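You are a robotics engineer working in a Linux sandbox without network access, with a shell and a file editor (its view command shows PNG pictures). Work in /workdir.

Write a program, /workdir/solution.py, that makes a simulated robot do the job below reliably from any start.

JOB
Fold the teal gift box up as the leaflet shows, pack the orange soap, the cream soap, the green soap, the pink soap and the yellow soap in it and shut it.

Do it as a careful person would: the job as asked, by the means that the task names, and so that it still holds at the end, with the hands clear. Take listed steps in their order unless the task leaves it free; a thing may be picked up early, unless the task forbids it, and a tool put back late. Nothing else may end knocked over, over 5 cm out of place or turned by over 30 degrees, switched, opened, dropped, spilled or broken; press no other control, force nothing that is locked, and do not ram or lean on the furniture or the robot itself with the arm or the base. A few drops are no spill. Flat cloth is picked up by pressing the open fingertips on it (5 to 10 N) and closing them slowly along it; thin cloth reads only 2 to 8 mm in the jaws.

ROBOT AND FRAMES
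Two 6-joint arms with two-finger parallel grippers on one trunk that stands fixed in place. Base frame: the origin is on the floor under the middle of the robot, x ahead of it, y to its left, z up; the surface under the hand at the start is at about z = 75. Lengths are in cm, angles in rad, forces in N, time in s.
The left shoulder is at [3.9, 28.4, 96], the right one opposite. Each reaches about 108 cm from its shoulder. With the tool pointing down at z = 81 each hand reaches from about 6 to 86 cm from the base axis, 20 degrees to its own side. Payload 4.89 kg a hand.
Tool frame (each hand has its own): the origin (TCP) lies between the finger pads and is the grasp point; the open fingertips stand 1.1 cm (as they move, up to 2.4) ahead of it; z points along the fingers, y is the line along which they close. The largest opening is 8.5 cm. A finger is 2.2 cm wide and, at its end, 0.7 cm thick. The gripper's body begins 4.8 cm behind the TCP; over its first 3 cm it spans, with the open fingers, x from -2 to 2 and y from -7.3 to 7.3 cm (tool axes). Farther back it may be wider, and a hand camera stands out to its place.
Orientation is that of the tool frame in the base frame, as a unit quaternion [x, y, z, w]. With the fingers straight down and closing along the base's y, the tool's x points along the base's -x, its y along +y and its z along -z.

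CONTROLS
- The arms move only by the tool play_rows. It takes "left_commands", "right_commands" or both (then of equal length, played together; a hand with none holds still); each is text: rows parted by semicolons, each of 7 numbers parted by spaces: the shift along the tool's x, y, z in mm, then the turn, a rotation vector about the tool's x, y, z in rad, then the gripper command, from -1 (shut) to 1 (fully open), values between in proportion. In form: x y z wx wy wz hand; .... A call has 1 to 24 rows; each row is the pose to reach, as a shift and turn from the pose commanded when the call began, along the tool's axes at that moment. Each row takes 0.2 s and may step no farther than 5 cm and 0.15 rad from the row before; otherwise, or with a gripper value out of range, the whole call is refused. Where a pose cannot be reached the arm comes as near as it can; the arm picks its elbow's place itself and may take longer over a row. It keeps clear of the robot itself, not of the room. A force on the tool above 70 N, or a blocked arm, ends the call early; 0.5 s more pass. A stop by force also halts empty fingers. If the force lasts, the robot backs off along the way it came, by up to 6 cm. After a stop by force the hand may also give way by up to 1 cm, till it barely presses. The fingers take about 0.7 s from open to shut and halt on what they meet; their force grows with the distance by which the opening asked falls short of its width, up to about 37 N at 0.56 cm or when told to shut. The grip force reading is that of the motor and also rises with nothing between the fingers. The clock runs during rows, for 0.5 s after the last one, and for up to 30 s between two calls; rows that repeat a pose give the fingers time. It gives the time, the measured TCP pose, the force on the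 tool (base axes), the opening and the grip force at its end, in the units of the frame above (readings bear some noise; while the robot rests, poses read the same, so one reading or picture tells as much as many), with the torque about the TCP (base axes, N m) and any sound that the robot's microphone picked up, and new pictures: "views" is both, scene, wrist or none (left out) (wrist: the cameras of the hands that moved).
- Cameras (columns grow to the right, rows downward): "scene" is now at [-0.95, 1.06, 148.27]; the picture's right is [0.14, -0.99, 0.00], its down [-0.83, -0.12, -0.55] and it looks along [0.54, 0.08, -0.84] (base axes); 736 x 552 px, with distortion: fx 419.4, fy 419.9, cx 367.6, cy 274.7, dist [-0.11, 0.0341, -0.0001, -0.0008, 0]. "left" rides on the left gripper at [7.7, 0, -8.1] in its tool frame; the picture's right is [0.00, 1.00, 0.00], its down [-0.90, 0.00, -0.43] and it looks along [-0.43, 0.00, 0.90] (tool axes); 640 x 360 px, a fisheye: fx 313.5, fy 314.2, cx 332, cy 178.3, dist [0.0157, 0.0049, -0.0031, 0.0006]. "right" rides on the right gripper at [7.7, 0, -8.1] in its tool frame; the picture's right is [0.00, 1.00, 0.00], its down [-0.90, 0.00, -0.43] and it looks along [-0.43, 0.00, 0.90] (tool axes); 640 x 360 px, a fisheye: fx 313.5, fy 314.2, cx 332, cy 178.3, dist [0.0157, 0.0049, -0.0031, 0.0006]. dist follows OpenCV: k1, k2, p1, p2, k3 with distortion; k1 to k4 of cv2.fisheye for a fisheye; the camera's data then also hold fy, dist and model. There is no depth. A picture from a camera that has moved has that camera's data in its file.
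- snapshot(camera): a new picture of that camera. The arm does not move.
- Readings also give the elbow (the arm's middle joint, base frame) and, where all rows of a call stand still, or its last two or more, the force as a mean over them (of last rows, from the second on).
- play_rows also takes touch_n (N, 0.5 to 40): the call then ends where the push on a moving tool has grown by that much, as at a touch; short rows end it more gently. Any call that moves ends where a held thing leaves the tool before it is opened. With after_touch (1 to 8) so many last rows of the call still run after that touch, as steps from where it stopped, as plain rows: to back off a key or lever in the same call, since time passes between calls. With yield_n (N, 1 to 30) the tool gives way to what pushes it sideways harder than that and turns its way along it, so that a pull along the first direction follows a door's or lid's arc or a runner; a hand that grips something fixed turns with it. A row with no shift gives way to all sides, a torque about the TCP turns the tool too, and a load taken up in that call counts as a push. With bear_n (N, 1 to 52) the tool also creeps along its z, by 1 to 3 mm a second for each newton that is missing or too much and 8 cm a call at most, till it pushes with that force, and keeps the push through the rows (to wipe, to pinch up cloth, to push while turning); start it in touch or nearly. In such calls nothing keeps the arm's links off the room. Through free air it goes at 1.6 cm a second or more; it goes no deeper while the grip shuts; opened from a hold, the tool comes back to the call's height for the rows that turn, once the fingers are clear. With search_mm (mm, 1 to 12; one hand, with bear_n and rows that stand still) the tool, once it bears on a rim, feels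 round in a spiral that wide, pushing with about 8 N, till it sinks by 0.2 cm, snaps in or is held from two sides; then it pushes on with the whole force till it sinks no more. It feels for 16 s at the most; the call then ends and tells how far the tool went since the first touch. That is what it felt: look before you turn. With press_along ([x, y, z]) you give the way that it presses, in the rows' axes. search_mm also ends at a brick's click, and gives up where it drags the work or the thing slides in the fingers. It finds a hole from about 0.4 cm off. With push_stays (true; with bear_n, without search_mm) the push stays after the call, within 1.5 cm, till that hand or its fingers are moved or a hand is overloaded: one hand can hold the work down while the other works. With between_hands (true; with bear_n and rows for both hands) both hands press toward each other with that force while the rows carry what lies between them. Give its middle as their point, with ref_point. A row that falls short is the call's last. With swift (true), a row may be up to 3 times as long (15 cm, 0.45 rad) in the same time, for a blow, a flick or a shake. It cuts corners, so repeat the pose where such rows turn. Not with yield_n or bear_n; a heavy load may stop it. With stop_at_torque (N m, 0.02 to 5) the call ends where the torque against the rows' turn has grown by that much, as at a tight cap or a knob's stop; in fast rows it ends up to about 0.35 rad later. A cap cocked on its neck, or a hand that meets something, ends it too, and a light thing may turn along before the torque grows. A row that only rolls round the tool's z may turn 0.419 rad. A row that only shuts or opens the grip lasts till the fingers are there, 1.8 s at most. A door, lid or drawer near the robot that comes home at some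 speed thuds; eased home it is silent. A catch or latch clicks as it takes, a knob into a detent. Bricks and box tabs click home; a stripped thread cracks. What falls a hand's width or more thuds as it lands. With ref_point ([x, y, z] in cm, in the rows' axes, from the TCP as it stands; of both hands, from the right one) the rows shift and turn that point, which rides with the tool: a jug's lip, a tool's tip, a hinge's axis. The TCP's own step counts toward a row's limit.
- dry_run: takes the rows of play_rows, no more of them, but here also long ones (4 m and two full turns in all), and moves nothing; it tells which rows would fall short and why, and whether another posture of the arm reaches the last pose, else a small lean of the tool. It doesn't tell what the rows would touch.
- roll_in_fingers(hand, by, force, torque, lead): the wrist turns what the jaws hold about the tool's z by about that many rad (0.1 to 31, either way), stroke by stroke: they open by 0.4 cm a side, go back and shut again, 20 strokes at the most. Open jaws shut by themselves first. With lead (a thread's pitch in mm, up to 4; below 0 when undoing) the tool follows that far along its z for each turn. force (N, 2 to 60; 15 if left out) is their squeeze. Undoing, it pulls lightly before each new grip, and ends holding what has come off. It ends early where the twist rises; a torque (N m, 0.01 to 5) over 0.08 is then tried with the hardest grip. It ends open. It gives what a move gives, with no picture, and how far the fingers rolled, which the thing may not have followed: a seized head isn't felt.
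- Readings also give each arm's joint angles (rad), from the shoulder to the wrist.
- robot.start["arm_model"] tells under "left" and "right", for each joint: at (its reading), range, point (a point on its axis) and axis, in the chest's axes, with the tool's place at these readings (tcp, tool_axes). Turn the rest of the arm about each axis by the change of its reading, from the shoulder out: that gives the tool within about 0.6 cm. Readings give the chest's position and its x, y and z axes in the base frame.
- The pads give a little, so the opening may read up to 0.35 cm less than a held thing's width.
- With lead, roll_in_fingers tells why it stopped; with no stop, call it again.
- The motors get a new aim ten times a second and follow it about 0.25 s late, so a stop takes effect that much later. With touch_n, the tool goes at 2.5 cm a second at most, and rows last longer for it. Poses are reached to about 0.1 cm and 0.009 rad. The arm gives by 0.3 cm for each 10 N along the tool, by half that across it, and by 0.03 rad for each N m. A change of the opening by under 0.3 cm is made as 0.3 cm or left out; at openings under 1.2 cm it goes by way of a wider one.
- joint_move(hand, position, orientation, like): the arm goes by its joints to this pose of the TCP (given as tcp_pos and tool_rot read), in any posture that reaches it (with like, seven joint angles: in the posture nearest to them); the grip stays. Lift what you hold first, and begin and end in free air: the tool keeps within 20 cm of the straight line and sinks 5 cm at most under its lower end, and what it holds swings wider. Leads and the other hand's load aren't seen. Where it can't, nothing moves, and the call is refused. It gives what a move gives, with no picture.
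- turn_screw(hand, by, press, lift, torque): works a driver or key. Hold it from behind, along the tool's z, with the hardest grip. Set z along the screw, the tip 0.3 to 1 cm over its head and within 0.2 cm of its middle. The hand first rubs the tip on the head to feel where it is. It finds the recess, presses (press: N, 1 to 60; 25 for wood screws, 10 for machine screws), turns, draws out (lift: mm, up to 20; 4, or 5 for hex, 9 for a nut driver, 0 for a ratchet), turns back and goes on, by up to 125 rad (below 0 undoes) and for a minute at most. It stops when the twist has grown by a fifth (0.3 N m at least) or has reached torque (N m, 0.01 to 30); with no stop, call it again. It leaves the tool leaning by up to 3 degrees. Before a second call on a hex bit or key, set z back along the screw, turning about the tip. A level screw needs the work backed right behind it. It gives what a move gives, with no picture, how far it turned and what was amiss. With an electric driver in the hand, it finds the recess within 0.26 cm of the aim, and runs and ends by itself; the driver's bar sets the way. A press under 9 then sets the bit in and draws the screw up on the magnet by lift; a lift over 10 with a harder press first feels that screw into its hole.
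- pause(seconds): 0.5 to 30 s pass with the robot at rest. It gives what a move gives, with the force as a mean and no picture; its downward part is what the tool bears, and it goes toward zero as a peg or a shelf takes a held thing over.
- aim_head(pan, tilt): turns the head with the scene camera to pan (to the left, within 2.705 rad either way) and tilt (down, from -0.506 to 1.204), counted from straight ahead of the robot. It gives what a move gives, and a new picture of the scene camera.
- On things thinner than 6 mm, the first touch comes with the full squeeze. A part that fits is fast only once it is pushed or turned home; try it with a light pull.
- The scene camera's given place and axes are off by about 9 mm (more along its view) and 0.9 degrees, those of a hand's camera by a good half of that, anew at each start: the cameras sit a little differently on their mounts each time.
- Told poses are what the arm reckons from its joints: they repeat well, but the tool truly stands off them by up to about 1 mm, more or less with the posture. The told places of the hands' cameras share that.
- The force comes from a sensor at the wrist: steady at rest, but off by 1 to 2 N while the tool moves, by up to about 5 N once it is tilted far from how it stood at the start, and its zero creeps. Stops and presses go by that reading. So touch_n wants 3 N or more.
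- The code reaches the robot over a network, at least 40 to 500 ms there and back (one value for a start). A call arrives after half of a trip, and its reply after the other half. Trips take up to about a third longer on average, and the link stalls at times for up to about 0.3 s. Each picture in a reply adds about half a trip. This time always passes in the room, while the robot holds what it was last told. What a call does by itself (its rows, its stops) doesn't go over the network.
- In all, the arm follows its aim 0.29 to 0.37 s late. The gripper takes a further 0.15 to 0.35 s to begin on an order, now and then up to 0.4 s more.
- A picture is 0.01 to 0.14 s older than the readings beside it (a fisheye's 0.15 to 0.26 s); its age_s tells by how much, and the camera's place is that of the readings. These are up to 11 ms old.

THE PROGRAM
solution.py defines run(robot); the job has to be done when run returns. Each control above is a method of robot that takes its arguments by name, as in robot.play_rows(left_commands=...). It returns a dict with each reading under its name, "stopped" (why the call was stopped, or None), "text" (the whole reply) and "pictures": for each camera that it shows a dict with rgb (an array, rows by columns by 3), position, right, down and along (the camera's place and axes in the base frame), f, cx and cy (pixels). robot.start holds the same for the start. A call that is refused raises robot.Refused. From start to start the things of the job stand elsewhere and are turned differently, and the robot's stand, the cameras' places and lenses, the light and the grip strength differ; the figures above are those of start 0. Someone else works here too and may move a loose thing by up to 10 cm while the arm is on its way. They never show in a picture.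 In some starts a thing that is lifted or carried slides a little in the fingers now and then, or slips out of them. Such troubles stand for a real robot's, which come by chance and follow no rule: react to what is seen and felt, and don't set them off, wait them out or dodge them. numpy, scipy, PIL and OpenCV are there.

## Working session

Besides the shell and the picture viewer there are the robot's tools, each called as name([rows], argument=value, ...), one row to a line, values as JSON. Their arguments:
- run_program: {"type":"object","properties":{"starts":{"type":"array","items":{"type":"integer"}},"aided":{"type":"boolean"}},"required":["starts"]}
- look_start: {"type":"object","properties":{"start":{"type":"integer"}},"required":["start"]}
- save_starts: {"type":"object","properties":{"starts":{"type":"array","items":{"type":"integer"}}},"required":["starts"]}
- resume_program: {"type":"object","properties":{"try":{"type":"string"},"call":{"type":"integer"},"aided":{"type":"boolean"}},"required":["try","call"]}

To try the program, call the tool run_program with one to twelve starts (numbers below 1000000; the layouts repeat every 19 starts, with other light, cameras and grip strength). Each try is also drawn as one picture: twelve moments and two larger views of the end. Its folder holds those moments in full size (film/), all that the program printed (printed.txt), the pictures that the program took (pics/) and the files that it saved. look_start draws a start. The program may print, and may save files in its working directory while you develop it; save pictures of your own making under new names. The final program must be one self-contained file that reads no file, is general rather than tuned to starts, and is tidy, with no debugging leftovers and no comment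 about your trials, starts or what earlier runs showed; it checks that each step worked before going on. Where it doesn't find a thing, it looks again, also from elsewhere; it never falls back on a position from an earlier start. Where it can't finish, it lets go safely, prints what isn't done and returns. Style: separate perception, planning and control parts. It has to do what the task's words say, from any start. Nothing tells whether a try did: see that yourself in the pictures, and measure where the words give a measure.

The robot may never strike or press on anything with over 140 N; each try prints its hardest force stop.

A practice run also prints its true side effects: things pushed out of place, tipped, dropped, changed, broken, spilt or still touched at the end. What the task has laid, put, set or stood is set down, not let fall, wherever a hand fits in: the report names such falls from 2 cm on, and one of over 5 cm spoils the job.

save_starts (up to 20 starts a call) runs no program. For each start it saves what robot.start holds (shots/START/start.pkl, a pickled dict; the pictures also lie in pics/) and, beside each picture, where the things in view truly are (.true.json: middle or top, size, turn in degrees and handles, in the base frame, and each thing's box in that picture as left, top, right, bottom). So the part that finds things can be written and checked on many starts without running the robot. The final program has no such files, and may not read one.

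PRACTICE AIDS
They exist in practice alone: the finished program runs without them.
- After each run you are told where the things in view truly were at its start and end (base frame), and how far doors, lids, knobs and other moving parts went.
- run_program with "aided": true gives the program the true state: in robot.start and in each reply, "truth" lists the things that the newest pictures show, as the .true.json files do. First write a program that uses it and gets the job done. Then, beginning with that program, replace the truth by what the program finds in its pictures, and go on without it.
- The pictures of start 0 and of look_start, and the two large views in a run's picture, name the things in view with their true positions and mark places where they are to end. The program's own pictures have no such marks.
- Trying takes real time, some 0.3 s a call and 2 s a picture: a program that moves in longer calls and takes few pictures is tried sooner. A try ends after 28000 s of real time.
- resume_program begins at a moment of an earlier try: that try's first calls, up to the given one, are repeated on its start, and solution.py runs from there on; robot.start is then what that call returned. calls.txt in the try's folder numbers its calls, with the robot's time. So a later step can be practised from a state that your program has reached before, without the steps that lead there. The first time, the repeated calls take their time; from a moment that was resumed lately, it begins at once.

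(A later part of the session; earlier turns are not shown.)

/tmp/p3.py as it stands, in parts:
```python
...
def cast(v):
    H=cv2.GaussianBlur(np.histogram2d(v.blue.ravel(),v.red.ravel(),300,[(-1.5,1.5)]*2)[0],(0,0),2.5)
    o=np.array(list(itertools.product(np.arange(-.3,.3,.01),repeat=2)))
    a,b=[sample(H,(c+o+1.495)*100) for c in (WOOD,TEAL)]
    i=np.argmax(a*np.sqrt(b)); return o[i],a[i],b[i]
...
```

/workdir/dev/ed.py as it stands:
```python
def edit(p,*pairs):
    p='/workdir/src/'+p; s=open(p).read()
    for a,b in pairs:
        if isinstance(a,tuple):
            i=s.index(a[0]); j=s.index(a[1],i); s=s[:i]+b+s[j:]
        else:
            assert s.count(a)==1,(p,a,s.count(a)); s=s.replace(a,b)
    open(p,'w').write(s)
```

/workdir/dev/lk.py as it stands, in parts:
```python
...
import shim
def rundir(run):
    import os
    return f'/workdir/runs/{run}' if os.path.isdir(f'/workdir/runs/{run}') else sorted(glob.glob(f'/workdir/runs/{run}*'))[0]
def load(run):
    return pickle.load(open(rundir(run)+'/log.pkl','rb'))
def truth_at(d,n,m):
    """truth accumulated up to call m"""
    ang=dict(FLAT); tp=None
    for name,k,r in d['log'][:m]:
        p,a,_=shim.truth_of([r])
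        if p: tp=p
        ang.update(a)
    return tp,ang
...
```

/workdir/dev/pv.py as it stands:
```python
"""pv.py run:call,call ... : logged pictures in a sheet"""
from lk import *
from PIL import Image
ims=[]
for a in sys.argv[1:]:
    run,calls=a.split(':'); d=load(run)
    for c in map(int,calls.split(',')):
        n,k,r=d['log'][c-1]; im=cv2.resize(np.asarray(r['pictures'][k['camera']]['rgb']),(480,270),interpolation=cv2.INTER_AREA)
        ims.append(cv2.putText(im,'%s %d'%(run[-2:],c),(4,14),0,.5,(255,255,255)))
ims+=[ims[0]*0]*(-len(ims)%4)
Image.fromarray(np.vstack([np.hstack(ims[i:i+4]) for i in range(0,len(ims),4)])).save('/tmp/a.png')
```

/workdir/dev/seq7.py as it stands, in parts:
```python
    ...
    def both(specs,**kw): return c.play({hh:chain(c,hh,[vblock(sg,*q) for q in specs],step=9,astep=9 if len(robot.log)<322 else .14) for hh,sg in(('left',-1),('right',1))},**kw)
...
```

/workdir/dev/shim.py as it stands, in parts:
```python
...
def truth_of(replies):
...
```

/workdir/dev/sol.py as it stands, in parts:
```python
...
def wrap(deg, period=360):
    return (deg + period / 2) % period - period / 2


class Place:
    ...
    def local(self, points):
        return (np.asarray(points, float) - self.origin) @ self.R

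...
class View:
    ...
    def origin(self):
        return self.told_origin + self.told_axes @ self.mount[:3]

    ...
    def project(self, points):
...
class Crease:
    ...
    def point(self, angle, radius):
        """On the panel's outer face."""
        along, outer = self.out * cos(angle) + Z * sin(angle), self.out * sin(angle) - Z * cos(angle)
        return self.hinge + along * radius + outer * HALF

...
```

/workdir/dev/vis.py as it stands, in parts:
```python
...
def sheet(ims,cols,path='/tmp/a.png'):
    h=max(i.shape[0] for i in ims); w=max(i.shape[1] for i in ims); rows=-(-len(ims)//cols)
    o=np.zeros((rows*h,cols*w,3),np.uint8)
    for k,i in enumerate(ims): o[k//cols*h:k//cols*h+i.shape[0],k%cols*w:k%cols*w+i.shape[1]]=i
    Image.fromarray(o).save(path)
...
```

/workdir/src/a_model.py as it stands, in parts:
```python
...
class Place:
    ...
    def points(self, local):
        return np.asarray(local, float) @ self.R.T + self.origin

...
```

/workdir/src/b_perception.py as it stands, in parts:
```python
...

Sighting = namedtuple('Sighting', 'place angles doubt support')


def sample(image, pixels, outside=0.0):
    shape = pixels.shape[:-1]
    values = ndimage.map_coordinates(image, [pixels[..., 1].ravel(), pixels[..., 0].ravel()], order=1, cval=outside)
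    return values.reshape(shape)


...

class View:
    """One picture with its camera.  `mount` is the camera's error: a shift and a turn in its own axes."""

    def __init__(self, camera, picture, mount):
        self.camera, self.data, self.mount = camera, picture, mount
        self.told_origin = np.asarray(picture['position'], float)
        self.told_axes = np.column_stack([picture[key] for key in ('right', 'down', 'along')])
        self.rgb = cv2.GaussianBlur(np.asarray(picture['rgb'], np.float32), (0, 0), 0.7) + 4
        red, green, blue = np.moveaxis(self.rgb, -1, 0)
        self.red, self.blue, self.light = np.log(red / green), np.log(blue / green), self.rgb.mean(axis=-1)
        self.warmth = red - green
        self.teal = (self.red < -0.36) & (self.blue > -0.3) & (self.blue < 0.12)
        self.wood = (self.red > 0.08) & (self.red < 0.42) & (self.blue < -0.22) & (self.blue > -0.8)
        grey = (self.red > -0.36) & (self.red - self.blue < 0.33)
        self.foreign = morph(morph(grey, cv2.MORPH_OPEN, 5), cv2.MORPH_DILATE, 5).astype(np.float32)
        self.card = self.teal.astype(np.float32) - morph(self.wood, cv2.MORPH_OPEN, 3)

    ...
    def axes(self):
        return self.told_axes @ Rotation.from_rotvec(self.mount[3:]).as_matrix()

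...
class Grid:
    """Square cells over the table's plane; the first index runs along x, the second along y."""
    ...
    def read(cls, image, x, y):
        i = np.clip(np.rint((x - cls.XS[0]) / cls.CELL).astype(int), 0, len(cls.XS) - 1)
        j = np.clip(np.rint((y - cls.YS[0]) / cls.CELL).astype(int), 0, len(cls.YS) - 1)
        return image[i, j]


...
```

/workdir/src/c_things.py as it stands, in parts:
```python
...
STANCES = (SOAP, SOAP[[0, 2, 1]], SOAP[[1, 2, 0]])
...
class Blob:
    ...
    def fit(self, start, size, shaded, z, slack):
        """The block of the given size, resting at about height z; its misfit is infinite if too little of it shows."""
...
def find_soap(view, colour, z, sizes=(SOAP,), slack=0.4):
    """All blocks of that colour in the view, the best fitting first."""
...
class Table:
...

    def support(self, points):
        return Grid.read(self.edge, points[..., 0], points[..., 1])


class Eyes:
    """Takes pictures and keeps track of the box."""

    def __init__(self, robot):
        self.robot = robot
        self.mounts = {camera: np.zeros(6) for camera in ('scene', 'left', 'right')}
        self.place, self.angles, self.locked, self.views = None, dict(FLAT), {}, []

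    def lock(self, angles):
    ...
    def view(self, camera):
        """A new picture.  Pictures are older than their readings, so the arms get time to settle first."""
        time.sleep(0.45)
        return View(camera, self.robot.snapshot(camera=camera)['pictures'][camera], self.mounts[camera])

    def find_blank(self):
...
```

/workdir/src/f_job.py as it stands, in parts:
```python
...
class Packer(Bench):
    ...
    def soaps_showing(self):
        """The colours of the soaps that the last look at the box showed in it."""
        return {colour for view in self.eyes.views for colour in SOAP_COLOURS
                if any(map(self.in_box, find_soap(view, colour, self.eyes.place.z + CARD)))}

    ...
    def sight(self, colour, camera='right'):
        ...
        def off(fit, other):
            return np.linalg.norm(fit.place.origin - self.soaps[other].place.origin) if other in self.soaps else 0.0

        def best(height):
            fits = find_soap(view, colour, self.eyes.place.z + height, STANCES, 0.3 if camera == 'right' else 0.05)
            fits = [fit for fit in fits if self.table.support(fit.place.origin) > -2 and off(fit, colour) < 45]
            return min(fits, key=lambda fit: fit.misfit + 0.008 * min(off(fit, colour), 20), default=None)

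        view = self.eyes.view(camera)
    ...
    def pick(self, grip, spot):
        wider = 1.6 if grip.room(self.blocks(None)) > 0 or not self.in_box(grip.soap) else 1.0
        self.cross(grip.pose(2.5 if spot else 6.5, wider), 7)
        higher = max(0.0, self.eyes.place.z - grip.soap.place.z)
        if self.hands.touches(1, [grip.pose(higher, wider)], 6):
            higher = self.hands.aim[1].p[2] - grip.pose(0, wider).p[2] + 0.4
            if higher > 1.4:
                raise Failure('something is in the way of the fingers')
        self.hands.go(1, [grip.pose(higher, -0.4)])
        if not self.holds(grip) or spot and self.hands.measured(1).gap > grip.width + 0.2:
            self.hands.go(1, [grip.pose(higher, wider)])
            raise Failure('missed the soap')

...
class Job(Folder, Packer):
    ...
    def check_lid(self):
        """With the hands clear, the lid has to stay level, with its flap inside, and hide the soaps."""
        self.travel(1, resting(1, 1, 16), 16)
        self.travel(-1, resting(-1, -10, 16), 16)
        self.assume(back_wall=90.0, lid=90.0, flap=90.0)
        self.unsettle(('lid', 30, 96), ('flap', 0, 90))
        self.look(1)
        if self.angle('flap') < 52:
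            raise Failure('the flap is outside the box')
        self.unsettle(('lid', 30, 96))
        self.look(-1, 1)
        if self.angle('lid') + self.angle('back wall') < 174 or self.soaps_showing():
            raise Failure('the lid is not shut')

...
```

View /tmp/a.png

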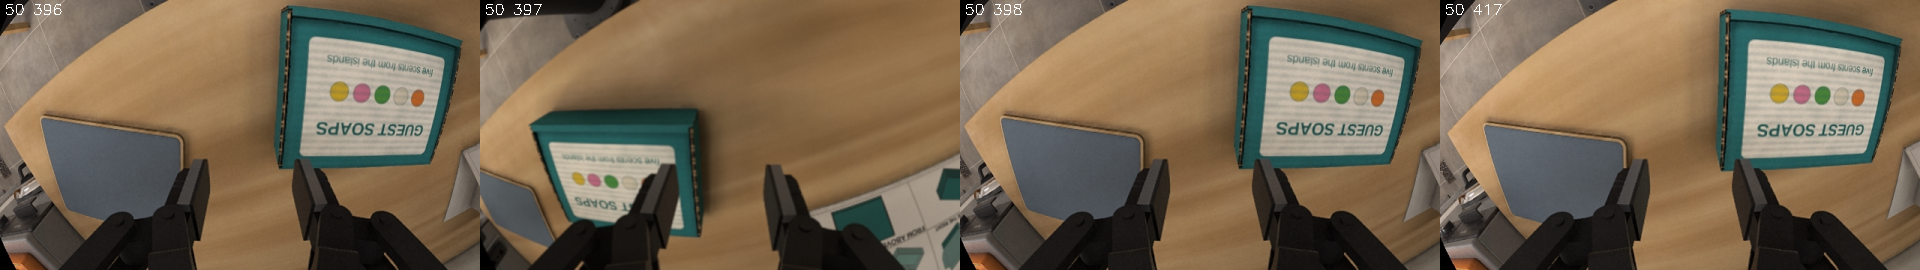

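```bash
cd /workdir/dev; sed -n '/INJECT/,/\[404\]/p' ../runs/059_start54/trace.txt | cut -c1-150; sed -n '/^class Grip/,/^# ---- /p' ../src/d_planning.py; grep -n "SPOTS\|TRAY_WALLS" ../src/*.py | head
```

```text
[343] !! INJECT drop pink [1.5, -0.6, 25]
[347] !! Trying again: injected drop
[350]   soap pink n1 h2.2 fit 0.07 err 0.16 -0.15 -0.97 1 true [42.9, 20.9, 77.8] -176.0 tilt 31
[352]   soap pink n1 h2.2 fit 0.07 err 0.16 -0.19 -0.95 1 true [42.9, 20.9, 77.8] -176.0 tilt 31
[354]   STOP stopped in row 13 (right hand): the force on the tool changed by as much as was 
[354] !! Trying again: something is in the way of the fingers
[357]   soap pink n1 h2.2 fit 0.08 err 0.15 -0.17 -0.95 0 true [42.9, 20.9, 77.8] -176.0 tilt 31
[359]   STOP stopped in row 13 (right hand): the force on the tool changed by as much as was 
[359] !! Trying again: something is in the way of the fingers
[362]   soap pink n1 h2.2 fit 0.07 err 0.16 -0.17 -0.96 0 true [42.9, 20.9, 77.8] -176.0 tilt 31
[364]   STOP stopped in row 13 (right hand): the force on the tool changed by as much as was 
[364] !! Trying again: something is in the way of the fingers
[367]   soap pink n1 h2.2 fit 0.08 err 0.16 -0.16 -0.97 -0 true [42.9, 20.9, 77.8] -176.0 tilt 31
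[369]   STOP stopped in row 13 (right hand): the force on the tool changed by as much as was 
[369] !! Trying again: something is in the way of the fingers
[372]   soap pink n1 h2.2 fit 0.07 err 0.15 -0.16 -0.96 -1 true [42.9, 20.9, 77.8] -176.0 tilt 31
[374]   STOP stopped in row 13 (right hand): the force on the tool changed by as much as was 
[374] !! Trying again: something is in the way of the fingers
[377]   soap pink n1 h2.2 fit 0.07 err 0.14 -0.18 -0.96 -0 true [42.9, 20.9, 77.8] -176.0 tilt 31
[379]   STOP stopped in row 13 (right hand): the force on the tool changed by as much as was 
[379] !! Trying again: something is in the way of the fingers
[382]   soap pink n1 h2.2 fit 0.07 err 0.13 -0.19 -0.96 -0 true [42.9, 20.9, 77.8] -176.0 tilt 31
[384]   STOP stopped in row 13 (right hand): the force on the tool changed by as much as was 
[384] !! Trying again: something is in the way of the fingers
[395] !! Trying again: the pink soap is not in the box
[399]   look sup 0.60 err 0.08 -0.07 0.5 RW=47(42) RB=91(85)
[400] pack pink t=918
[402]   soap pink n1 h2.2 fit 0.07 err 0.14 -0.19 -0.96 -1 true [42.9, 20.9, 77.8] -176.0 tilt 31
[404]   STOP stopped in row 13 (right hand): the force on the tool changed by as much as was 
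class Grip:
    """A way to take a soap from above.  `heading` is the tool's x in the soap's frame, `aside` a shift along it."""

    def __init__(self, soap, heading, aside=0.0):
        self.soap, self.heading, self.aside = soap, heading, aside
        self.width = soap.size[1 if heading % 180 == 0 else 0]
        self.depth = max(0.5, soap.size[2] - 2.4)

    def pose(self, higher=0.0, wider=0.0):
        x = turn(Z, self.heading) @ U
        pose = tip_pose(x * self.aside + Z * (self.depth + higher), x, gap=self.width + max(wider, 0))
        return self.soap.place.pose(pose)._replace(gap=self.width + wider)

    def holding(self, tip, x):
        return tip_pose(tip + Z * self.depth, x, gap=self.width)._replace(gap=self.width - 0.4)

    def room(self, blocks):
        """How far the half open fingertips stay from the blocks, each a place and a size."""
        tips = [(self.aside + x, s * (self.width / 2 + y), self.depth)
                for x in (-1.1, 0, 1.1) for y in (0.8, 1.8) for s in (-1, 1)]
        tips = self.soap.place.points(np.array(tips) @ turn(Z, self.heading).T)
        return min((np.max(abs(place.local(tips)[:, :2]) - np.array(size[:2]) / 2, axis=1).min()
                    for place, size in blocks if place.z + size[2] > tips[0, 2] - 0.2), default=np.inf)


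def ease(pose, arm, table):
    """How well the arm reaches a pose, and how clear the hand stays of the things on the table."""
    above = min(table.clearance(centre) - radius for centre, radius in arm.balls(*pose)[2:] if radius > 2)
    return min(arm.leeway(pose.p, pose.R), 1) + 0.3 * min(above, 1) - 0.001 * abs(arm.roll(pose.p, pose.R))


def choose_grip(soap, spots, blocks, arm, table, failed):
    """The grip with most room, unlike those that failed, and the first of the spots that suits it (or None)."""
    def merit(option):
        grip, _, cost = option
        pose = grip.pose(wider=1.6)
        again = sum(abs(other.pose().R[:, 1] @ pose.R[:, 1]) > 0.8 for other in failed)
        return min(grip.room(blocks), 0.6) + ease(pose, arm, table) - cost - 0.8 * again

    fitting = [(Grip(soap, side - spot.yaw), spot, 0.05 * rank) for rank, spot in enumerate(spots) for side in (-90, 90)]
    others = [(Grip(soap, heading, aside), None, 0.1 * abs(aside))
              for heading in range(0, 360, 90) for aside in (0, -0.7, 0.7)]
    return max(fitting or others, key=merit)[:2]


def choose_landing(grip, homes, blocks, arm, table):
    """Where to set a soap down again; at a slant if it stood on a narrow face, so that it lies back on its broad one."""
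    def merit(pose):
        return min(9, *[np.linalg.norm((place.origin - pose.p)[:2]) for place, _ in blocks]) + ease(pose, arm, table)

    slant = turn(V if grip.heading % 180 else U, 42 * (grip.soap.size[2] > SOAP[2]))
    poses = [grip.holding(home, turn(Z, yaw) @ U) for home in homes for yaw in range(0, 360, 45)]
    return max((pose._replace(R=pose.R @ slant) for pose in poses), key=merit)


# ======================================================================================================
# Planning: where the box has to lie for each stage, and how it gets there
# ======================================================================================================

# The poses that the hands take, the points that need the table under them, and poses that are taken together.
Stage = namedtuple('Stage', 'poses footing pairs', defaults=((),))

FOOTING = [(u, v, 0) for u in (-7, 7) for v in (-6, 6)]


def slide_stage(s):
    return Stage([(s, on_side_wall(s, 3.0, 2.0)), (s, on_side_wall(s, 11.0, 2.0))], FOOTING)


def side_stage(s):
    poses = [(s, pose) for pose in (resting(s), SIDES[s].at_edge(0, 0.9, 0), *SIDES[s].wedge())]
    return Stage(poses + [(-s, FLOOR_HOLDS[-s].pose())], [(s * 17, 0, 0), *FOOTING])


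def ear_stage(s):
    poses = [(s, at_ear(s, end, angle)) for end in (-1, 1) for angle in (-40, 20, 60)]
    return Stage(poses + [(s, resting(s)), (-s, FLOOR_HOLDS[-s].pose())], FOOTING)


def wing_stage(s):
    poses = [(s, pose) for pose in (resting(s, 22), WINGS[s].at_edge(0, 0.9, 0), *WINGS[s].wedge())]
    return Stage(poses + [(-s, WING_HOLDS[-s].pose())], [(s * 16, 22, 0), *FOOTING])


def back_stage(s):
    lifting = tilting_lid(s, 8, 112)
    steadying = on_front_wall(-1, -7.9, 5) if s > 0 else CORNER_HOLD.pose()
    poses = [(s, pose) for pose in (FLAPS[s].at_edge(0, 0.9, 0), FLAPS[s].wedge()[0], BACKS[s].at_face(40, 22.8),
                                    behind(s, 31, 12, 20), *lifting[::6], LID_HOLDS[s].pose())]
    poses += [(-s, pose) for pose in (BACK_HOLDS[-s].pose(), FLAP_HOLDS[-s].pose(), steadying, resting(-s, -2))]
    lid = [(u, v, 0) for u in (-14, 14) for v in (18, 26)] + [(3 * s, 34, 0)]
    return Stage(poses, lid + FOOTING, [{s: lifting[0], -s: steadying}])


FRONT_STAGE = Stage([(1, INNER_WALL.at_edge(0, 0.9, 0)), (1, FRONT.wedge()[0]), (1, knuckle(-20, 4, 25)),
                     (-1, FRONT_HOLD.pose()), (-1, on_wall_top(4))], [(-1, -20, 0), (1, -20, 0)],
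                    [{1: knuckle(-20, 4, 25), -1: FRONT_HOLD.pose()}])
SHUT_STAGE = Stage([(1, at_corner(1, 55, 0, 5, 1)), (-1, at_corner(-1, 90, 0, 3, 5)), (-1, at_corner(-1, 90, 0)),
                    (-1, BESIDE_LID),
                    *[(s, at_corner(s, 155, 95)) for s in HANDS], (-1, on_front_wall(-1, -12, 6)), (-1, resting(-1, -4)),
                    (1, tip_pose((16, 18, 0), -V, gap=4.5)), (1, tip_pose((11, -3, 0), -V, gap=4.5))],
                   [(u, -12, 0) for u in (-11, 11)])


class Arm:
    """The reach of one arm and the room that it takes up."""

    def __init__(self, model, chest):
        point, axis = np.array(model['point']), np.array(model['axis'])
        normal, tool_z = axis[1], np.array(model['tool_axes'])[2]

        def in_plane(v):
            return np.linalg.norm(v - normal * (v @ normal))

        wrist = point[6] + tool_z * ((point[5] - point[6]) @ tool_z)
        self.base = point[0] + chest
        self.upper, self.fore = in_plane(point[3] - point[1]), in_plane(point[4] - point[3])
        self.link, self.hand = in_plane(wrist - point[4]), np.linalg.norm(model['tcp'] - wrist)
        self.offset = (wrist - point[0]) @ normal * np.sign(np.cross(wrist - point[0], normal)[2])

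    def joints(self, p, R):
        """The wrist's middle, the joint before it and the normal of the arm's plane."""
        wrist = p - self.hand * R[..., 2]
        dx, dy = np.moveaxis((wrist - self.base)[..., :2], -1, 0)
        azimuth = np.arctan2(dy, dx) - np.arcsin(np.clip(self.offset / np.hypot(dx, dy), -1, 1))
        normal = np.stack([-np.sin(azimuth), np.cos(azimuth), np.zeros_like(azimuth)], axis=-1)
        return wrist, wrist - self.link * unit(np.cross(R[..., 2], normal)), normal

    def roll(self, p, R):
        wrist, joint, _ = self.joints(p, R)
        return np.degrees(np.arctan2(*[np.sum((joint - wrist) * R[..., k], axis=-1) for k in (1, 0)]))

    def leeway(self, p, R):
        """How far a pose is within the arm's limits, roughly in cm."""
        wrist, joint, _ = self.joints(p, R)
        stretch = np.sqrt(np.maximum(np.sum((joint - self.base) ** 2, axis=-1) - self.offset ** 2, 0))
        over_trunk = np.maximum(wrist[..., 2] - self.base[2] - 7, 0) / 2
        return np.min([self.upper + self.fore - 1 - stretch, (172 - abs(self.roll(p, R))) / 3,
                       np.linalg.norm((wrist - self.base)[..., :2], axis=-1) - 27 + over_trunk,
                       wrist[..., 0] - self.base[0] - 9.5 + over_trunk], axis=0)

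    def within(self, pose):
        """The pose, moved toward the middle of the arm's reach if it lies outside."""
        radial = (pose.p - self.base) * (1, 1, 0)
        inward = unit(radial) * np.sign(52 - np.linalg.norm(radial))
        options = (shifted(pose, inward * k) for k in np.arange(0, 15, 0.5))
        return next((option for option in options if self.leeway(option.p, option.R) > -0.5), pose)

    def balls(self, p, R, gap):
        """Centres and radii of balls that cover the hand and the wrist."""
        wrist, joint, normal = self.joints(p, R)
        parts = [((0, s * y, z), radius) for s in (-1, 1)
                 for y, z, radius in ((gap / 2, 1.3, 1.2), (gap / 2 + 0.8, -2.0, 1.5), (gap / 4 + 3.2, -6.0, 2.2))]
        parts += [((0, 0, -10), 4.5), ((7.7, 0, -9), 3.0), ((0, 0, -17), 5.0)]
        return [(p + R @ centre, radius) for centre, radius in parts] + [
            (wrist, 6.0), (joint, 6.0), (joint - self.offset * normal, 6.0)]

    def limbs(self, p, R):
        """Points along the upper arm and the forearm."""
        _, joint, normal = self.joints(p, R)
        aside = self.offset * normal
        span = joint - aside - self.base
        length = np.minimum(np.linalg.norm(span, axis=-1, keepdims=True), self.upper + self.fore)
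        along = (self.upper ** 2 - self.fore ** 2 + length ** 2) / (2 * length)
        elbow = unit(span) * along + np.cross(unit(span), normal) * np.sqrt(np.maximum(self.upper ** 2 - along ** 2, 0))
        return [self.base + point for k in np.linspace(0, 1, 9) for point in (aside + elbow * k, elbow + (span - elbow) * k)]

    def whole(self, pose):
        """Balls that cover the whole arm."""
        return self.balls(*pose) + [(centre, 7.0) for centre in (self.base, *self.limbs(pose.p, pose.R))]


class Layout:
    """Chooses places on the table for the box, folded by the given angles, and ways to slide it there."""
    XS, YS, YAWS = np.arange(24, 66, 1.5), np.arange(-15, 52, 1.5), np.arange(-180, 180, 5.0)
    AMPLE, ENOUGH = 3.0, 1.5

    def __init__(self, table, arms, angles):
        self.table, self.arms, self.angles = table, arms, angles
        self.outer = COARSE_RIM.cut | (COARSE_RIM.owner == 0)
        self.nodes = np.stack(np.meshgrid(self.XS, self.YS, self.YAWS, indexing='ij'), axis=-1).reshape(-1, 3)

    def frames(self, nodes):
        R = Rotation.from_rotvec(np.radians(nodes[:, 2:]) * Z).as_matrix()
        return np.column_stack([nodes[:, :2], np.full(len(nodes), self.table.z)]), R

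    def spread(self, nodes, points):
        origin, R = self.frames(nodes)
        return origin[:, None] + np.asarray(points, float) @ R.transpose(0, 2, 1)

    def card_margin(self, nodes):
        return self.table.clearance(self.spread(nodes, COARSE_RIM.folded(self.angles)[0][self.outer])).min(axis=1)

    def margin(self, nodes, stage):
        """The least room, in cm, that each of these places leaves for the stage."""
        origin, R = self.frames(nodes)
        footing = self.spread(nodes, stage.footing)
        margins = [self.card_margin(nodes) + 0.5, self.table.support(footing).min(axis=1),
                   self.table.clearance(footing).min(axis=1) + 1.0]
        for side, pose in stage.poses:
            p, tool = origin + R @ pose.p, R @ pose.R
            margins.append(self.arms[side].leeway(p, tool))
            margins += [self.table.clearance(c) - radius for c, radius in self.arms[side].balls(p, tool, pose.gap)]
        for pair in stage.pairs:
            poses = {s: (origin + R @ pose.p, R @ pose.R) for s, pose in pair.items()}
            margins += [np.linalg.norm(a - b, axis=1) - 13 for s in HANDS
                        for a in self.arms[s].limbs(*poses[s]) for b in self.arms[-s].joints(*poses[-s])[:2]]
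        return np.min(margins, axis=0)

    def square(self):
        """The places at which the box faces the robot, more or less."""
        return self.nodes[abs(wrap(self.nodes[:, 2] + 90)) <= 20]

    def margin_at(self, place, stage):
        return self.margin(np.array([[place.x, place.y, place.yaw]]), stage)[0]

    def best_place(self, stages, now):
        """The place for the first of the stages, with an eye on the later ones; `now` if that will do."""
        nodes = self.square()
        margin = self.margin(nodes, stages[0])
        if self.margin_at(now, stages[0]) >= min(self.ENOUGH, margin.max() - 0.7) and abs(wrap(now.yaw + 90)) < 23:
            return now
        fair = margin >= min(self.ENOUGH + 0.7, margin.max())
        nodes, margin = nodes[fair], margin[fair]
        merit = np.minimum(margin, self.AMPLE) - 0.03 * abs(nodes[:, 2] + 90)
        merit -= 0.02 * np.hypot(nodes[:, 0] - now.x, nodes[:, 1] - now.y)
        still = np.ones(len(nodes), bool)
        for stage in stages[1:]:
            still &= self.margin(nodes, stage) > self.ENOUGH + 0.3
            merit += 0.7 * still
        return Place(*nodes[np.argmax(merit)], now.z)

    def first_fold(self, now):
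        """The side to fold first, and the nearest place for that which needs no turn of the flat blank."""
        shifts = np.array([(x, y, 0) for x in range(-14, 15) for y in range(-14, 15)], float)
        nodes, way = shifts + (now.x, now.y, now.yaw), np.linalg.norm(shifts, axis=1)
        passable = self.card_margin(nodes - shifts / 2) >= min(0.5, self.card_margin(nodes[way == 0])[0])
        merits = {s: np.minimum(self.margin(nodes, side_stage(s)), 1.0 + (way > 0)) - 0.06 * way - 1.4 * (way > 0)
                  - 100 * ~passable for s in HANDS}
        side = max(HANDS, key=lambda s: merits[s].max() + 0.01 * s)
        return side, Place(*nodes[np.argmax(merits[side])], now.z)

    def carrier(self, sides, start, goal):
        """Of the side walls that stand, the one at which a hand has most room to slide the box."""
        return max(sides, key=lambda s: min(self.margin_at(start, slide_stage(s)), self.margin_at(goal, slide_stage(s)),
                                            self.AMPLE) + 0.1 * s)

    def way(self, start, goal, side):
        """Places through which the box, gripped by a side wall, can slide from start to goal."""
        shape = (len(self.XS), len(self.YS), len(self.YAWS))
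        room = self.margin(self.nodes, slide_stage(side))
        toll = 1 + 4 * np.maximum(self.AMPLE - room, 0) ** 2 + 300 * np.maximum(0.5 - room, 0)
        index = np.arange(len(self.nodes)).reshape(shape)
        rows, columns, costs = [], [], []
        for step in np.array(list(np.ndindex(3, 3, 3)))[14:] - 1:
            other = np.roll(index, -step, axis=(0, 1, 2)).ravel()
            near = np.hypot(*(self.nodes[other, :2] - self.nodes[:, :2]).T) < 3
            rows.append(index.ravel()[near])
            columns.append(other[near])
            costs.append(np.linalg.norm(step) * (toll + toll[other])[near])
        graph = sparse.csr_matrix((np.concatenate(costs), (np.concatenate(rows), np.concatenate(columns))),
                                  shape=(index.size, index.size))
        first, last = (np.argmin(np.hypot(*(self.nodes[:, :2] - (p.x, p.y)).T) + abs(wrap(self.nodes[:, 2] - p.yaw)))
                       for p in (start, goal))
        _, previous = dijkstra(graph, directed=False, indices=last, return_predecessors=True)
        chain = [first]
        while chain[-1] != last:
            chain.append(previous[chain[-1]])
        path = np.vstack([(start.x, start.y, start.yaw), self.nodes[chain[1:-1]], (goal.x, goal.y, goal.yaw)])
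        path[:, 2] = np.degrees(np.unwrap(np.radians(path[:, 2])))
        path[1:-1] = (path[:-2] + path[1:-1] + path[2:]) / 3
        return [Place(*node, start.z) for node in path]
../src/d_planning.py:223:SPOTS = [Place(u, v, yaw, CARD) for u, v, yaw in (
../src/d_planning.py:225:TRAY_WALLS = [((s * 10.65, 0), (1.5, 16.3, 5)) for s in HANDS] + [((0, -7.8), (21.3, 2.0, 5))] + [
../src/f_job.py:493:        walls = [(Place(*place.points((*middle, 0))[:2], place.yaw, place.z), size) for middle, size in TRAY_WALLS]
../src/f_job.py:544:        free = [] if self.awkward(soap) or len(failed) > 1 else [spot for spot in SPOTS if spot not in self.packed.values()]
```

```bash
cd /workdir/dev; sed -n 220,228p ../src/d_planning.py; python3 pv.py 059_start54:350,357,402,342; cat > /tmp/p5.py <<'E'
import sys; sys.path.insert(0,'/workdir/dev')
from lk import *
d=load('059_start54'); tp,_=truth_at(d,0,352)
print(tp.x,tp.y,tp.yaw)
for c,t in shim.truth_of([r for _,_,r in d['log'][340:352]])[2].items(): print(c,tp.local(np.array(t['centre'])).round(1),wrap(t['yaw']-tp.yaw),t.get('tilt'))
for c in(354,359,364,369,374,379,384):
    r=d['log'][c-1][2]; R=Rotation.from_quat(r['right_tool_rot']).as_matrix(); print(c,tp.local(np.array(r['right_tcp_pos'])).round(1),(tp.R.T@R[:,1]).round(2),r['right_opening'],r['right_ft_force'])
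E
python3 /tmp/p5.py
```

```text
# ======================================================================================================

# Where the soaps go in the box; the fingers always close along U there.
SPOTS = [Place(u, v, yaw, CARD) for u, v, yaw in (
    (-6.1, 3.4, -90), (0, 3.4, -90), (-3.9, -3.0, 0), (6.1, 3.4, -90), (3.9, -3.0, 0))]
TRAY_WALLS = [((s * 10.65, 0), (1.5, 16.3, 5)) for s in HANDS] + [((0, -7.8), (21.3, 2.0, 5))] + [
    ((s * 7.8, 7.85), (5.7, 1.0, 5)) for s in HANDS]


45.0 22.5 -105.0
orange [-6.   3.1  1.4] -90.0 0
cream [-0.   3.2  1.4] -90.0 0
green [-3.7 -3.2  1.4] -179.0 0
pink [ 2.1 -1.6  2.8] -71.0 31
yellow [43.7 16.5  1.8] -100.0 0
354 [ 2.2 -1.4  4.5] [-0.94 -0.33  0.01] 5.23 [-0.4, -0.5, 1.2]
359 [ 2.2 -1.4  4.1] [ 0.33 -0.94 -0.01] 7.03 [-0.7, -1.0, 2.3]
364 [ 2.2 -1.4  4.6] [-0.94 -0.33  0.  ] 5.23 [-0.4, -0.9, 1.4]
369 [ 2.3 -1.4  4.1] [ 0.32 -0.95 -0.  ] 7.03 [-0.4, 0.1, 1.2]
374 [ 2.1 -1.5  4.6] [-0.95 -0.31  0.  ] 5.23 [-0.3, 0.3, 1.4]
379 [ 2.3 -1.5  4.1] [ 0.32 -0.95 -0.  ] 7.03 [-0.8, -0.6, 1.3]
384 [ 2.2 -1.4  4.6] [-0.94 -0.33  0.  ] 5.21 [0.5, -0.7, 1.9]Traceback (most recent call last):
  File "/workdir/dev/pv.py", line 8, in <module>
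    n,k,r=d['log'][c-1]; im=cv2.resize(np.asarray(r['pictures'][k['camera']]['rgb']),(480,270),interpolation=cv2.INTER_AREA)
                                                                ~^^^^^^^^^^
KeyError: 'camera'
```

View /tmp/a.png

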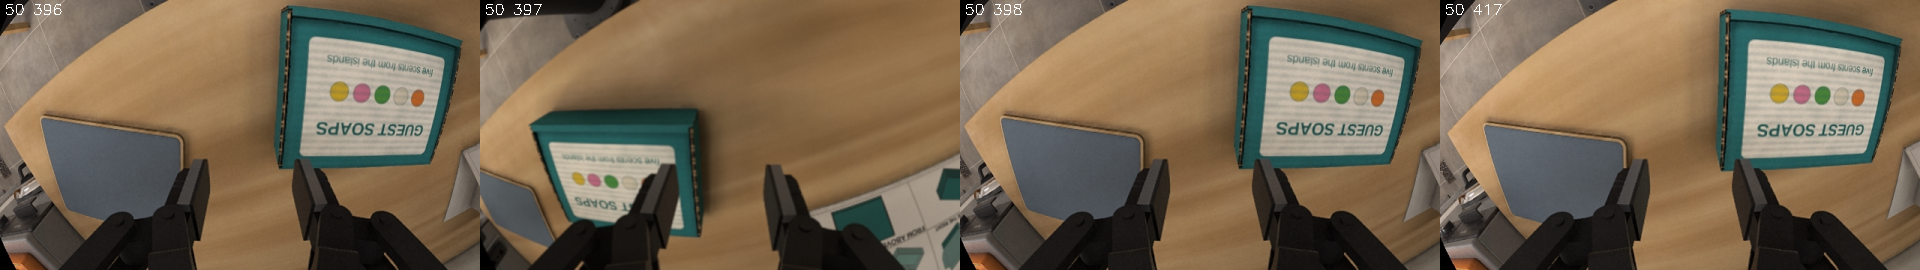

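```bash
cd /workdir/dev; cp -r ../src /tmp/src_059; sed -n 1,30p ../src/a_model.py; cat > /tmp/e1.py <<'E'
import sys; sys.path.insert(0,'/workdir/dev')
from ed import edit
edit('b_perception.py',
('''Sighting = namedtuple('Sighting', 'place angles doubt support')
''','''Sighting = namedtuple('Sighting', 'place angles doubt support')

# log(red / green) and log(blue / green) of the table's wood and of the card, without a colour cast.
WOOD, TEAL = np.array([0.235, -0.41]), np.array([-0.655, -0.05])
'''),
('''class View:
    """One picture with its camera.  `mount` is the camera's error: a shift and a turn in its own axes."""

    def __init__(self, camera, picture, mount):
''','''def white_balance(rgb):
    """The gains that give the wood and the card their usual colours; None unless the picture shows both."""
    red, green, blue = np.log(cv2.GaussianBlur(np.asarray(rgb, np.float32), (0, 0), 0.7) + 4).reshape(-1, 3).T
    counts = cv2.GaussianBlur(np.histogram2d(blue - green, red - green, 300, [(-1.5, 1.5)] * 2)[0], (0, 0), 2.5)
    casts = np.array(list(itertools.product(np.arange(-0.3, 0.3, 0.005), repeat=2)))
    wood, teal = (sample(counts, (colour + casts + 1.495) * 100) for colour in (WOOD, TEAL))
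    best = np.argmax(wood * np.sqrt(teal))
    return np.exp([-casts[best, 0], 0, -casts[best, 1]]) if min(wood[best], teal[best]) > 30 else None


class View:
    """One picture with its camera.  `mount` is the camera's error: a shift and a turn in its own axes."""

    def __init__(self, camera, picture, mount, gains=1.0):
'''),
("self.rgb = cv2.GaussianBlur(np.asarray(picture['rgb'], np.float32), (0, 0), 0.7) + 4",
 "self.rgb = cv2.GaussianBlur(np.float32(picture['rgb'] * gains), (0, 0), 0.7) + 4"))
edit('c_things.py',
("""        self.mounts = {camera: np.zeros(6) for camera in ('scene', 'left', 'right')}
""","""        self.mounts = {camera: np.zeros(6) for camera in ('scene', 'left', 'right')}
        self.gains = {}
"""),
("""        return View(camera, self.robot.snapshot(camera=camera)['pictures'][camera], self.mounts[camera])
""","""        picture = self.robot.snapshot(camera=camera)['pictures'][camera]
        if camera not in self.gains and (gains := white_balance(picture['rgb'])) is not None:
            self.gains[camera] = gains
        return View(camera, picture, self.mounts[camera], self.gains.get(camera, 1.0))
"""),
("""    def support(self, points):
        return Grid.read(self.edge, points[..., 0], points[..., 1])
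""","""    def support(self, points):
        return Grid.read(self.edge, points[..., 0], points[..., 1])

    def accessible(self, point):
        \"\"\"Whether a point is over the table and away from the tall things.\"\"\"
        return self.support(point) > -2 and Grid.read(self.tall, *point[:2]) > 0
"""))
edit('f_job.py',
("""        def best(height):
            fits = find_soap(view, colour, self.eyes.place.z + height, STANCES, 0.3 if camera == 'right' else 0.05)
            fits = [fit for fit in fits if self.table.support(fit.place.origin) > -2 and off(fit, colour) < 45]
            return min(fits, key=lambda fit: fit.misfit + 0.008 * min(off(fit, colour), 20), default=None)
""","""        def doubt(fit):
            return fit.misfit + 0.008 * min(off(fit, colour), 20)

        def best(height):
            fits = find_soap(view, colour, self.eyes.place.z + height, STANCES, 0.3 if camera == 'right' else 0.05)
            fits = [fit for fit in fits if self.table.accessible(fit.place.origin) and off(fit, colour) < 45]
            return min((fit for fit in fits if doubt(fit) < 0.34), key=doubt, default=None)
"""),
("            if higher > 1.4:\n","            if spot and higher > 1.4:\n"),
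("< 174 or self.soaps_showing():","< 174 or len(self.soaps_showing()) > 1:"))
E
python3 /tmp/e1.py; python3 build.py; python3 - <<'E'
import re
s=open('lk.py').read()
s=s.replace("""    return pickle.load(open(rundir(run)+'/log.pkl','rb'))""","""    d=pickle.load(open(rundir(run)+'/log.pkl','rb')); G={}
    for n,k,r in d['log']:
        if n=='snapshot':
            c=k['camera']; p=r['pictures'][c]
            if G.get(c) is None: G[c]=white_balance(p['rgb'])
            if G[c] is not None and WB: p['rgb']=np.clip(np.rint(p['rgb']*G[c]),0,255).astype(np.uint8)
    return d""").replace("def rundir","import os\nWB=not os.environ.get('NOWB')\ndef rundir")
open('lk.py','w').write(s)
E
python3 wb.py; cat > /tmp/p.py <<'E'
import pickle,numpy as np
R=pickle.load(open('/tmp/wb.pkl','rb')); G={}
for run,rows in R.items():
    for k,v in rows.items(): G.setdefault(k,[]).extend(v)
for k,v in sorted(G.items()):
    v=np.array(v); print(k,len(v),*[np.nanpercentile(v[:,i],[0,2,50,98,100]).round(2) for i in range(2)],np.nanpercentile(v[:,2],[0,50,100]).round())
E
python3 /tmp/p.py
```

```text
"""Fold the teal gift box, pack the five soaps in it and shut it.

The file has five parts: the model (frames and the card's cutting pattern), perception, planning,
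control, and the job that strings them together.  Lengths are in cm, forces in N, angles in degrees.
The box frame has its origin on the table under the middle of the box's floor, with U along the
front wall, V toward the lid and Z up.
"""
import itertools
import math
import re
import time
from collections import namedtuple
from contextlib import contextmanager, suppress
from functools import cached_property

import cv2
import numpy as np
from scipy import ndimage, sparse
from scipy.sparse.csgraph import dijkstra
from scipy.spatial.transform import Rotation

# ======================================================================================================
# Model
# ======================================================================================================

U, V, Z = np.eye(3)
HANDS = {-1: 'left', 1: 'right'}
TABLE_HEIGHT = 75.0
CARD = 0.3
HALF = CARD / 2
('left', 'teal') 172 [-0.69 -0.68 -0.66 -0.64 -0.63] [-0.06 -0.06 -0.05 -0.04 -0.04] [ 59.  83. 127.]
('left', 'wood') 172 [0.21 0.22 0.23 0.24 0.25] [-0.42 -0.42 -0.4  -0.39 -0.37] [ 87. 118. 165.]
('right', 'cream') 287 [0.02 0.05 0.08 0.1  0.11] [-0.21 -0.2  -0.17 -0.12 -0.09] [ 75. 169. 238.]
('right', 'green') 391 [-0.54 -0.52 -0.4  -0.18  0.05] [-1.18 -1.14 -0.81 -0.41 -0.09] [ 60.  94. 149.]
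('right', 'orange') 151 [0.07 0.37 0.57 0.67 0.67] [-1.68 -1.62 -0.92 -0.33 -0.1 ] [ 61. 103. 162.]
('right', 'pink') 512 [0.1  0.3  0.49 0.62 0.63] [0.01 0.04 0.11 0.17 0.19] [ 69. 149. 237.]
('right', 'teal') 172 [-0.71 -0.69 -0.66 -0.63 -0.63] [-0.07 -0.06 -0.05 -0.04 -0.04] [ 57.  82. 120.]
('right', 'wood') 172 [0.22 0.22 0.23 0.24 0.24] [-0.42 -0.42 -0.41 -0.38 -0.38] [ 88. 122. 157.]
('right', 'yellow') 605 [0.05 0.17 0.21 0.24 0.25] [-2.46 -2.18 -1.48 -0.8  -0.09] [ 68. 121. 171.]
('scene', 'teal') 86 [-0.71 -0.69 -0.65 -0.63 -0.63] [-0.05 -0.05 -0.05 -0.04 -0.04] [ 62.  92. 113.]
('scene', 'wood') 86 [0.22 0.22 0.23 0.24 0.24] [-0.42 -0.42 -0.41 -0.4  -0.4 ] [ 84. 120. 148.]
```

```bash
cd /workdir/dev; cat > t19.py <<'E'
"""replays all soap sightings by the right camera"""
from lk import *
from multiprocessing import Pool
def one(run):
    d=load(run); M=d['looks'][-1]['mounts']; out=[]
    for i,(n,k,r) in enumerate(d['log']):
        if n!='snapshot' or k['camera']!='right' or i<270: continue
        v=None
        for colour,t in shim.truth_of([r])[2].items():
            if colour not in COL or t.get('tilt',0)>3 or t['centre'][2]>77: continue
            v=v or View('right',r['pictures']['right'],M['right'].copy()); px=v.project(np.array(t['centre']))
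            if not(150<px[0]<500 and 60<px[1]<230) or v.origin[2]>112: continue
            fits=find_soap(v,colour,75.5,STANCES,0.3)
            near=[f for f in fits if np.hypot(f.place.x-t['centre'][0],f.place.y-t['centre'][1])<4]
            f=near[0] if near else None
            out.append((run,i+1,colour,t['centre'][2],f and f.misfit,f and np.hypot(f.place.x-t['centre'][0],f.place.y-t['centre'][1]),f and f.size[2],[round(g.misfit,2) for g in fits if not any(g is h for h in near)]))
    return out
COL=sys.argv[1].split(',')
if __name__=='__main__':
    runs=[r.split('/')[-1] for p in sys.argv[2:] for r in sorted(glob.glob(f'/workdir/runs/{p}*')) if glob.glob(r+'/log.pkl')]
    R=[x for o in Pool(2).map(one,runs,1) for x in o]
    for c in COL:
        for nm,sel in(('board',lambda z:z>76.6),('box',lambda z:z<=76.6)):
            g=[r for r in R if r[2]==c and sel(r[3])]; ok=[r for r in g if r[4] is not None]
            print(c,nm,len(g),'missed',len(g)-len(ok),'standing',sum(r[6]>2.3 for r in ok),'misfit',np.percentile([r[4] for r in ok],[50,90,100]).round(2),'err',np.percentile([r[5] for r in ok],[50,90,100]).round(2),'false',sorted(x for r in g for x in r[7])[:6])
            if nm=='board': print('    ',[(r[0][-7:],r[1]) for r in g if r[4] is None or r[4]>.2 or r[6]>2.3][:12])
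E
export OMP_NUM_THREADS=1; time python3 t19.py orange,cream,green,pink,yellow 059; NOWB=1 python3 t19.py cream 059
```

```text
orange board 20 missed 0 standing 0 misfit [0.03 0.04 0.1 ] err [0.27 0.32 0.45] false []
     []
orange box 167 missed 10 standing 0 misfit [0.04 0.07 0.26] err [0.14 0.29 1.29] false [np.float64(0.14), np.float64(0.18), np.float64(0.18), np.float64(0.22), np.float64(0.24), np.float64(0.26)]
cream board 40 missed 0 standing 0 misfit [0.04 0.08 0.13] err [0.19 0.34 0.45] false [np.float64(0.07), np.float64(0.11), np.float64(0.12), np.float64(0.13), np.float64(0.14), np.float64(0.15)]
     []
cream box 167 missed 30 standing 0 misfit [0.08 0.17 0.26] err [0.23 0.78 1.24] false [np.float64(0.1), np.float64(0.11), np.float64(0.12), np.float64(0.12), np.float64(0.13), np.float64(0.14)]
green board 44 missed 0 standing 0 misfit [0.04 0.07 0.11] err [0.24 0.42 0.46] false [np.float64(0.28), np.float64(0.28), np.float64(0.29), np.float64(0.3)]
     []
green box 105 missed 10 standing 0 misfit [0.04 0.08 0.2 ] err [0.21 0.39 0.75] false []
pink board 49 missed 0 standing 0 misfit [0.03 0.1  0.14] err [0.17 0.26 0.51] false []
     []
pink box 82 missed 25 standing 0 misfit [0.05 0.08 0.15] err [0.1  0.2  0.58] false []
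yellow board 34 missed 0 standing 0 misfit [0.04 0.07 0.1 ] err [0.27 0.46 0.71] false [np.float64(0.25), np.float64(0.28), np.float64(0.28), np.float64(0.28), np.float64(0.28), np.float64(0.29)]
     []
yellow box 57 missed 28 standing 0 misfit [0.04 0.07 0.08] err [0.19 0.38 0.44] false [np.float64(0.26)]
cream board 40 missed 17 standing 0 misfit [0.04 0.08 0.16] err [0.18 0.32 0.47] false [np.float64(0.09), np.float64(0.09), np.float64(0.15), np.float64(0.16), np.float64(0.17), np.float64(0.17)]
     [('start53', 323), ('start53', 325), ('start53', 338), ('start53', 340), ('start53', 344), ('start53', 346), ('start53', 359), ('start53', 361), ('start53', 365), ('start53', 367), ('start53', 380), ('start53', 382)]
cream box 167 missed 30 standing 4 misfit [0.08 0.19 0.27] err [0.25 0.67 2.7 ] false [np.float64(0.07), np.float64(0.08), np.float64(0.11), np.float64(0.12), np.float64(0.12), np.float64(0.13)]
real	1m6.526s
user	2m8.027s
sys	0m0.976s
```

```bash
cd /workdir/dev; export OMP_NUM_THREADS=1; cat > /tmp/p6.py <<'E'
import sys; sys.path.insert(0,'/workdir/dev'); sys.argv=['','cream']
from t19 import *
runs=[r.split('/')[-1] for r in sorted(glob.glob('/workdir/runs/059*'))]
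R=[x for o in Pool(2).map(one,runs,1) for x in o]
F=sorted([(min(r[7]),r[0],r[1]) for r in R if r[7]])[:8]; print(F)
print([(r[0][-2:],r[1]) for r in R if r[4] is None])
ims=[]
for _,run,c in F:
    d=load(run); r=d['log'][c-1][2]; v=View('right',r['pictures']['right'],d['looks'][-1]['mounts']['right']); im=np.array(r['pictures']['right']['rgb'])
    for f in find_soap(v,'cream',75.5,STANCES,.3):
        p=tuple(v.project(f.place.origin+Z).astype(int).tolist()); cv2.circle(im,p,14,(255,0,0),2); cv2.putText(im,'%.2f'%f.misfit,p,0,.7,(255,255,255),2)
    ims.append(cv2.resize(im,(480,270)))
sheet(ims,4)
E
python3 /tmp/p6.py
```

```text
[(np.float64(0.07), '059_start53', 340), (np.float64(0.1), '059_start48', 398), (np.float64(0.11), '059_start40', 446), (np.float64(0.11), '059_start53', 359), (np.float64(0.12), '059_start48', 419), (np.float64(0.12), '059_start50', 431), (np.float64(0.12), '059_start53', 361), (np.float64(0.13), '059_start40', 448)]
[('39', 401), ('39', 403), ('40', 446), ('40', 448), ('43', 418), ('43', 420), ('44', 389), ('44', 403), ('44', 405), ('46', 402), ('46', 404), ('48', 440), ('48', 442), ('49', 399), ('49', 401), ('50', 396), ('50', 398), ('50', 412), ('50', 415), ('50', 417), ('50', 431), ('50', 434), ('50', 436), ('51', 383), ('51', 397), ('51', 400), ('51', 414), ('51', 417), ('55', 450), ('55', 452)]
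```

View /tmp/a.png

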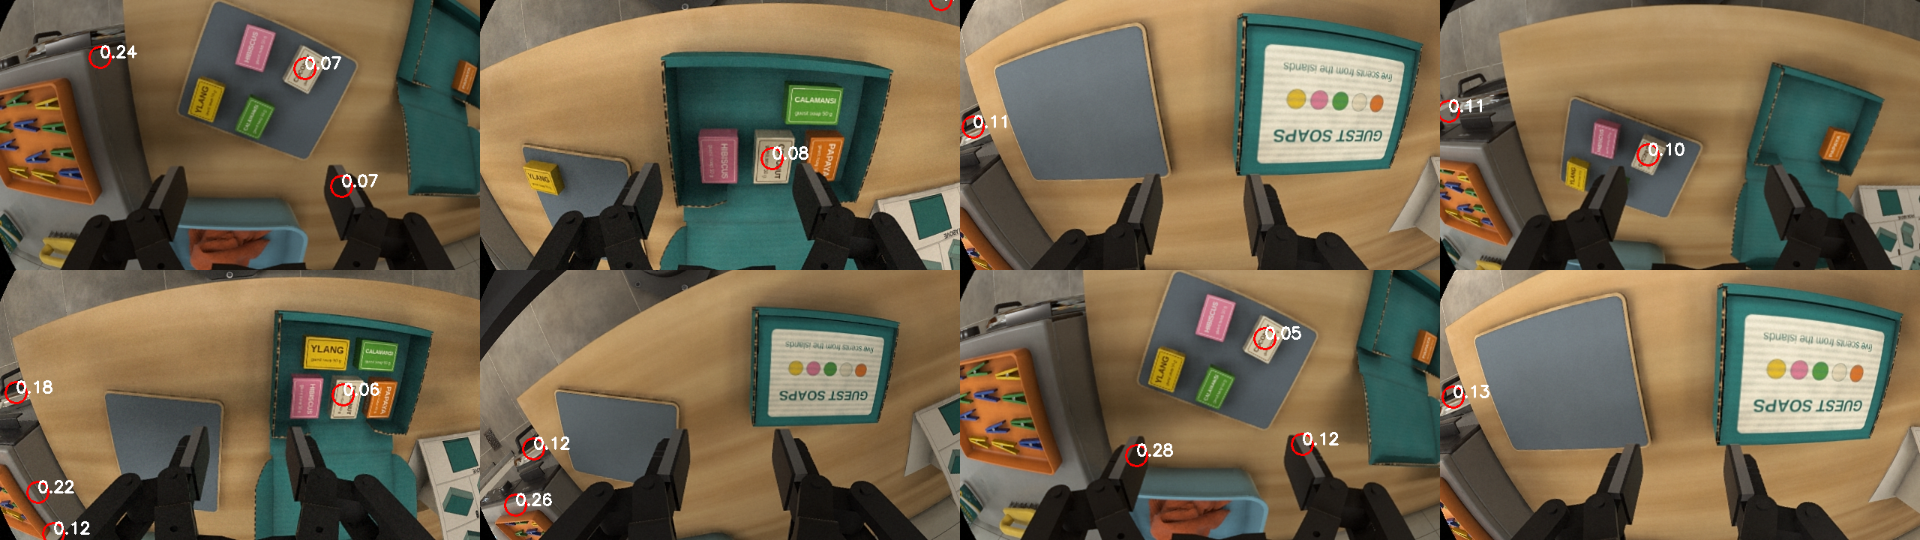

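```bash
cd /workdir/dev; export OMP_NUM_THREADS=1; cat > /tmp/p7.py <<'E'
import sys; sys.path.insert(0,'/workdir/dev')
from lk import *
for run,cs in(('059_start53',(340,361,323)),('059_start48',(398,419)),('059_start40',(446,)),('059_start46',(330,))):
  d=load(run)
  for c in cs:
    while d['log'][c-1][0]!='snapshot': c+=1
    r=d['log'][c-1][2]; v=View('right',r['pictures']['right'],d['looks'][-1]['mounts']['right']); w=np.median(v.light[v.wood])
    m=np.zeros(v.light.shape,bool); m[215:265,435:470]=1; m&=(v.red<.16)&(v.red>-.1)&(v.light>.45*w)&(v.blue>-.3)
    f=lambda m:[np.percentile(im[m],[10,50,90]).round(2).tolist() for im in(v.red,v.blue,v.light/w)] if m.sum()>20 else None
    print(run[-2:],c,'pad',m.sum(),f(m))
R=pickle.load(open('/tmp/wb.pkl','rb')); v=np.array([x for r in R.values() for x in r.get(('right','cream'),[])])
print(np.percentile(v[:,0]-v[:,1],[0,1,5,50,95,100]).round(2))
E
python3 /tmp/p7.py
```

```text
53 340 pad 473 [[0.08, 0.09, 0.12], [-0.16, -0.11, -0.1], [0.61, 0.81, 0.83]]
53 361 pad 477 [[0.07, 0.09, 0.12], [-0.16, -0.11, -0.1], [0.61, 0.8, 0.82]]
53 323 pad 1088 [[-0.09, -0.07, 0.13], [-0.17, 0.04, 0.05], [0.59, 0.71, 0.75]]
48 398 pad 537 [[0.04, 0.05, 0.07], [-0.11, -0.09, -0.07], [0.55, 0.6, 0.62]]
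48 419 pad 0 None
40 446 pad 71 [[-0.07, -0.02, 0.04], [-0.29, -0.11, -0.1], [0.83, 1.35, 1.46]]
46 334 pad 28 [[0.05, 0.1, 0.14], [-0.29, -0.28, -0.25], [0.47, 0.54, 0.62]]
[0.14 0.15 0.21 0.26 0.29 0.31]
```

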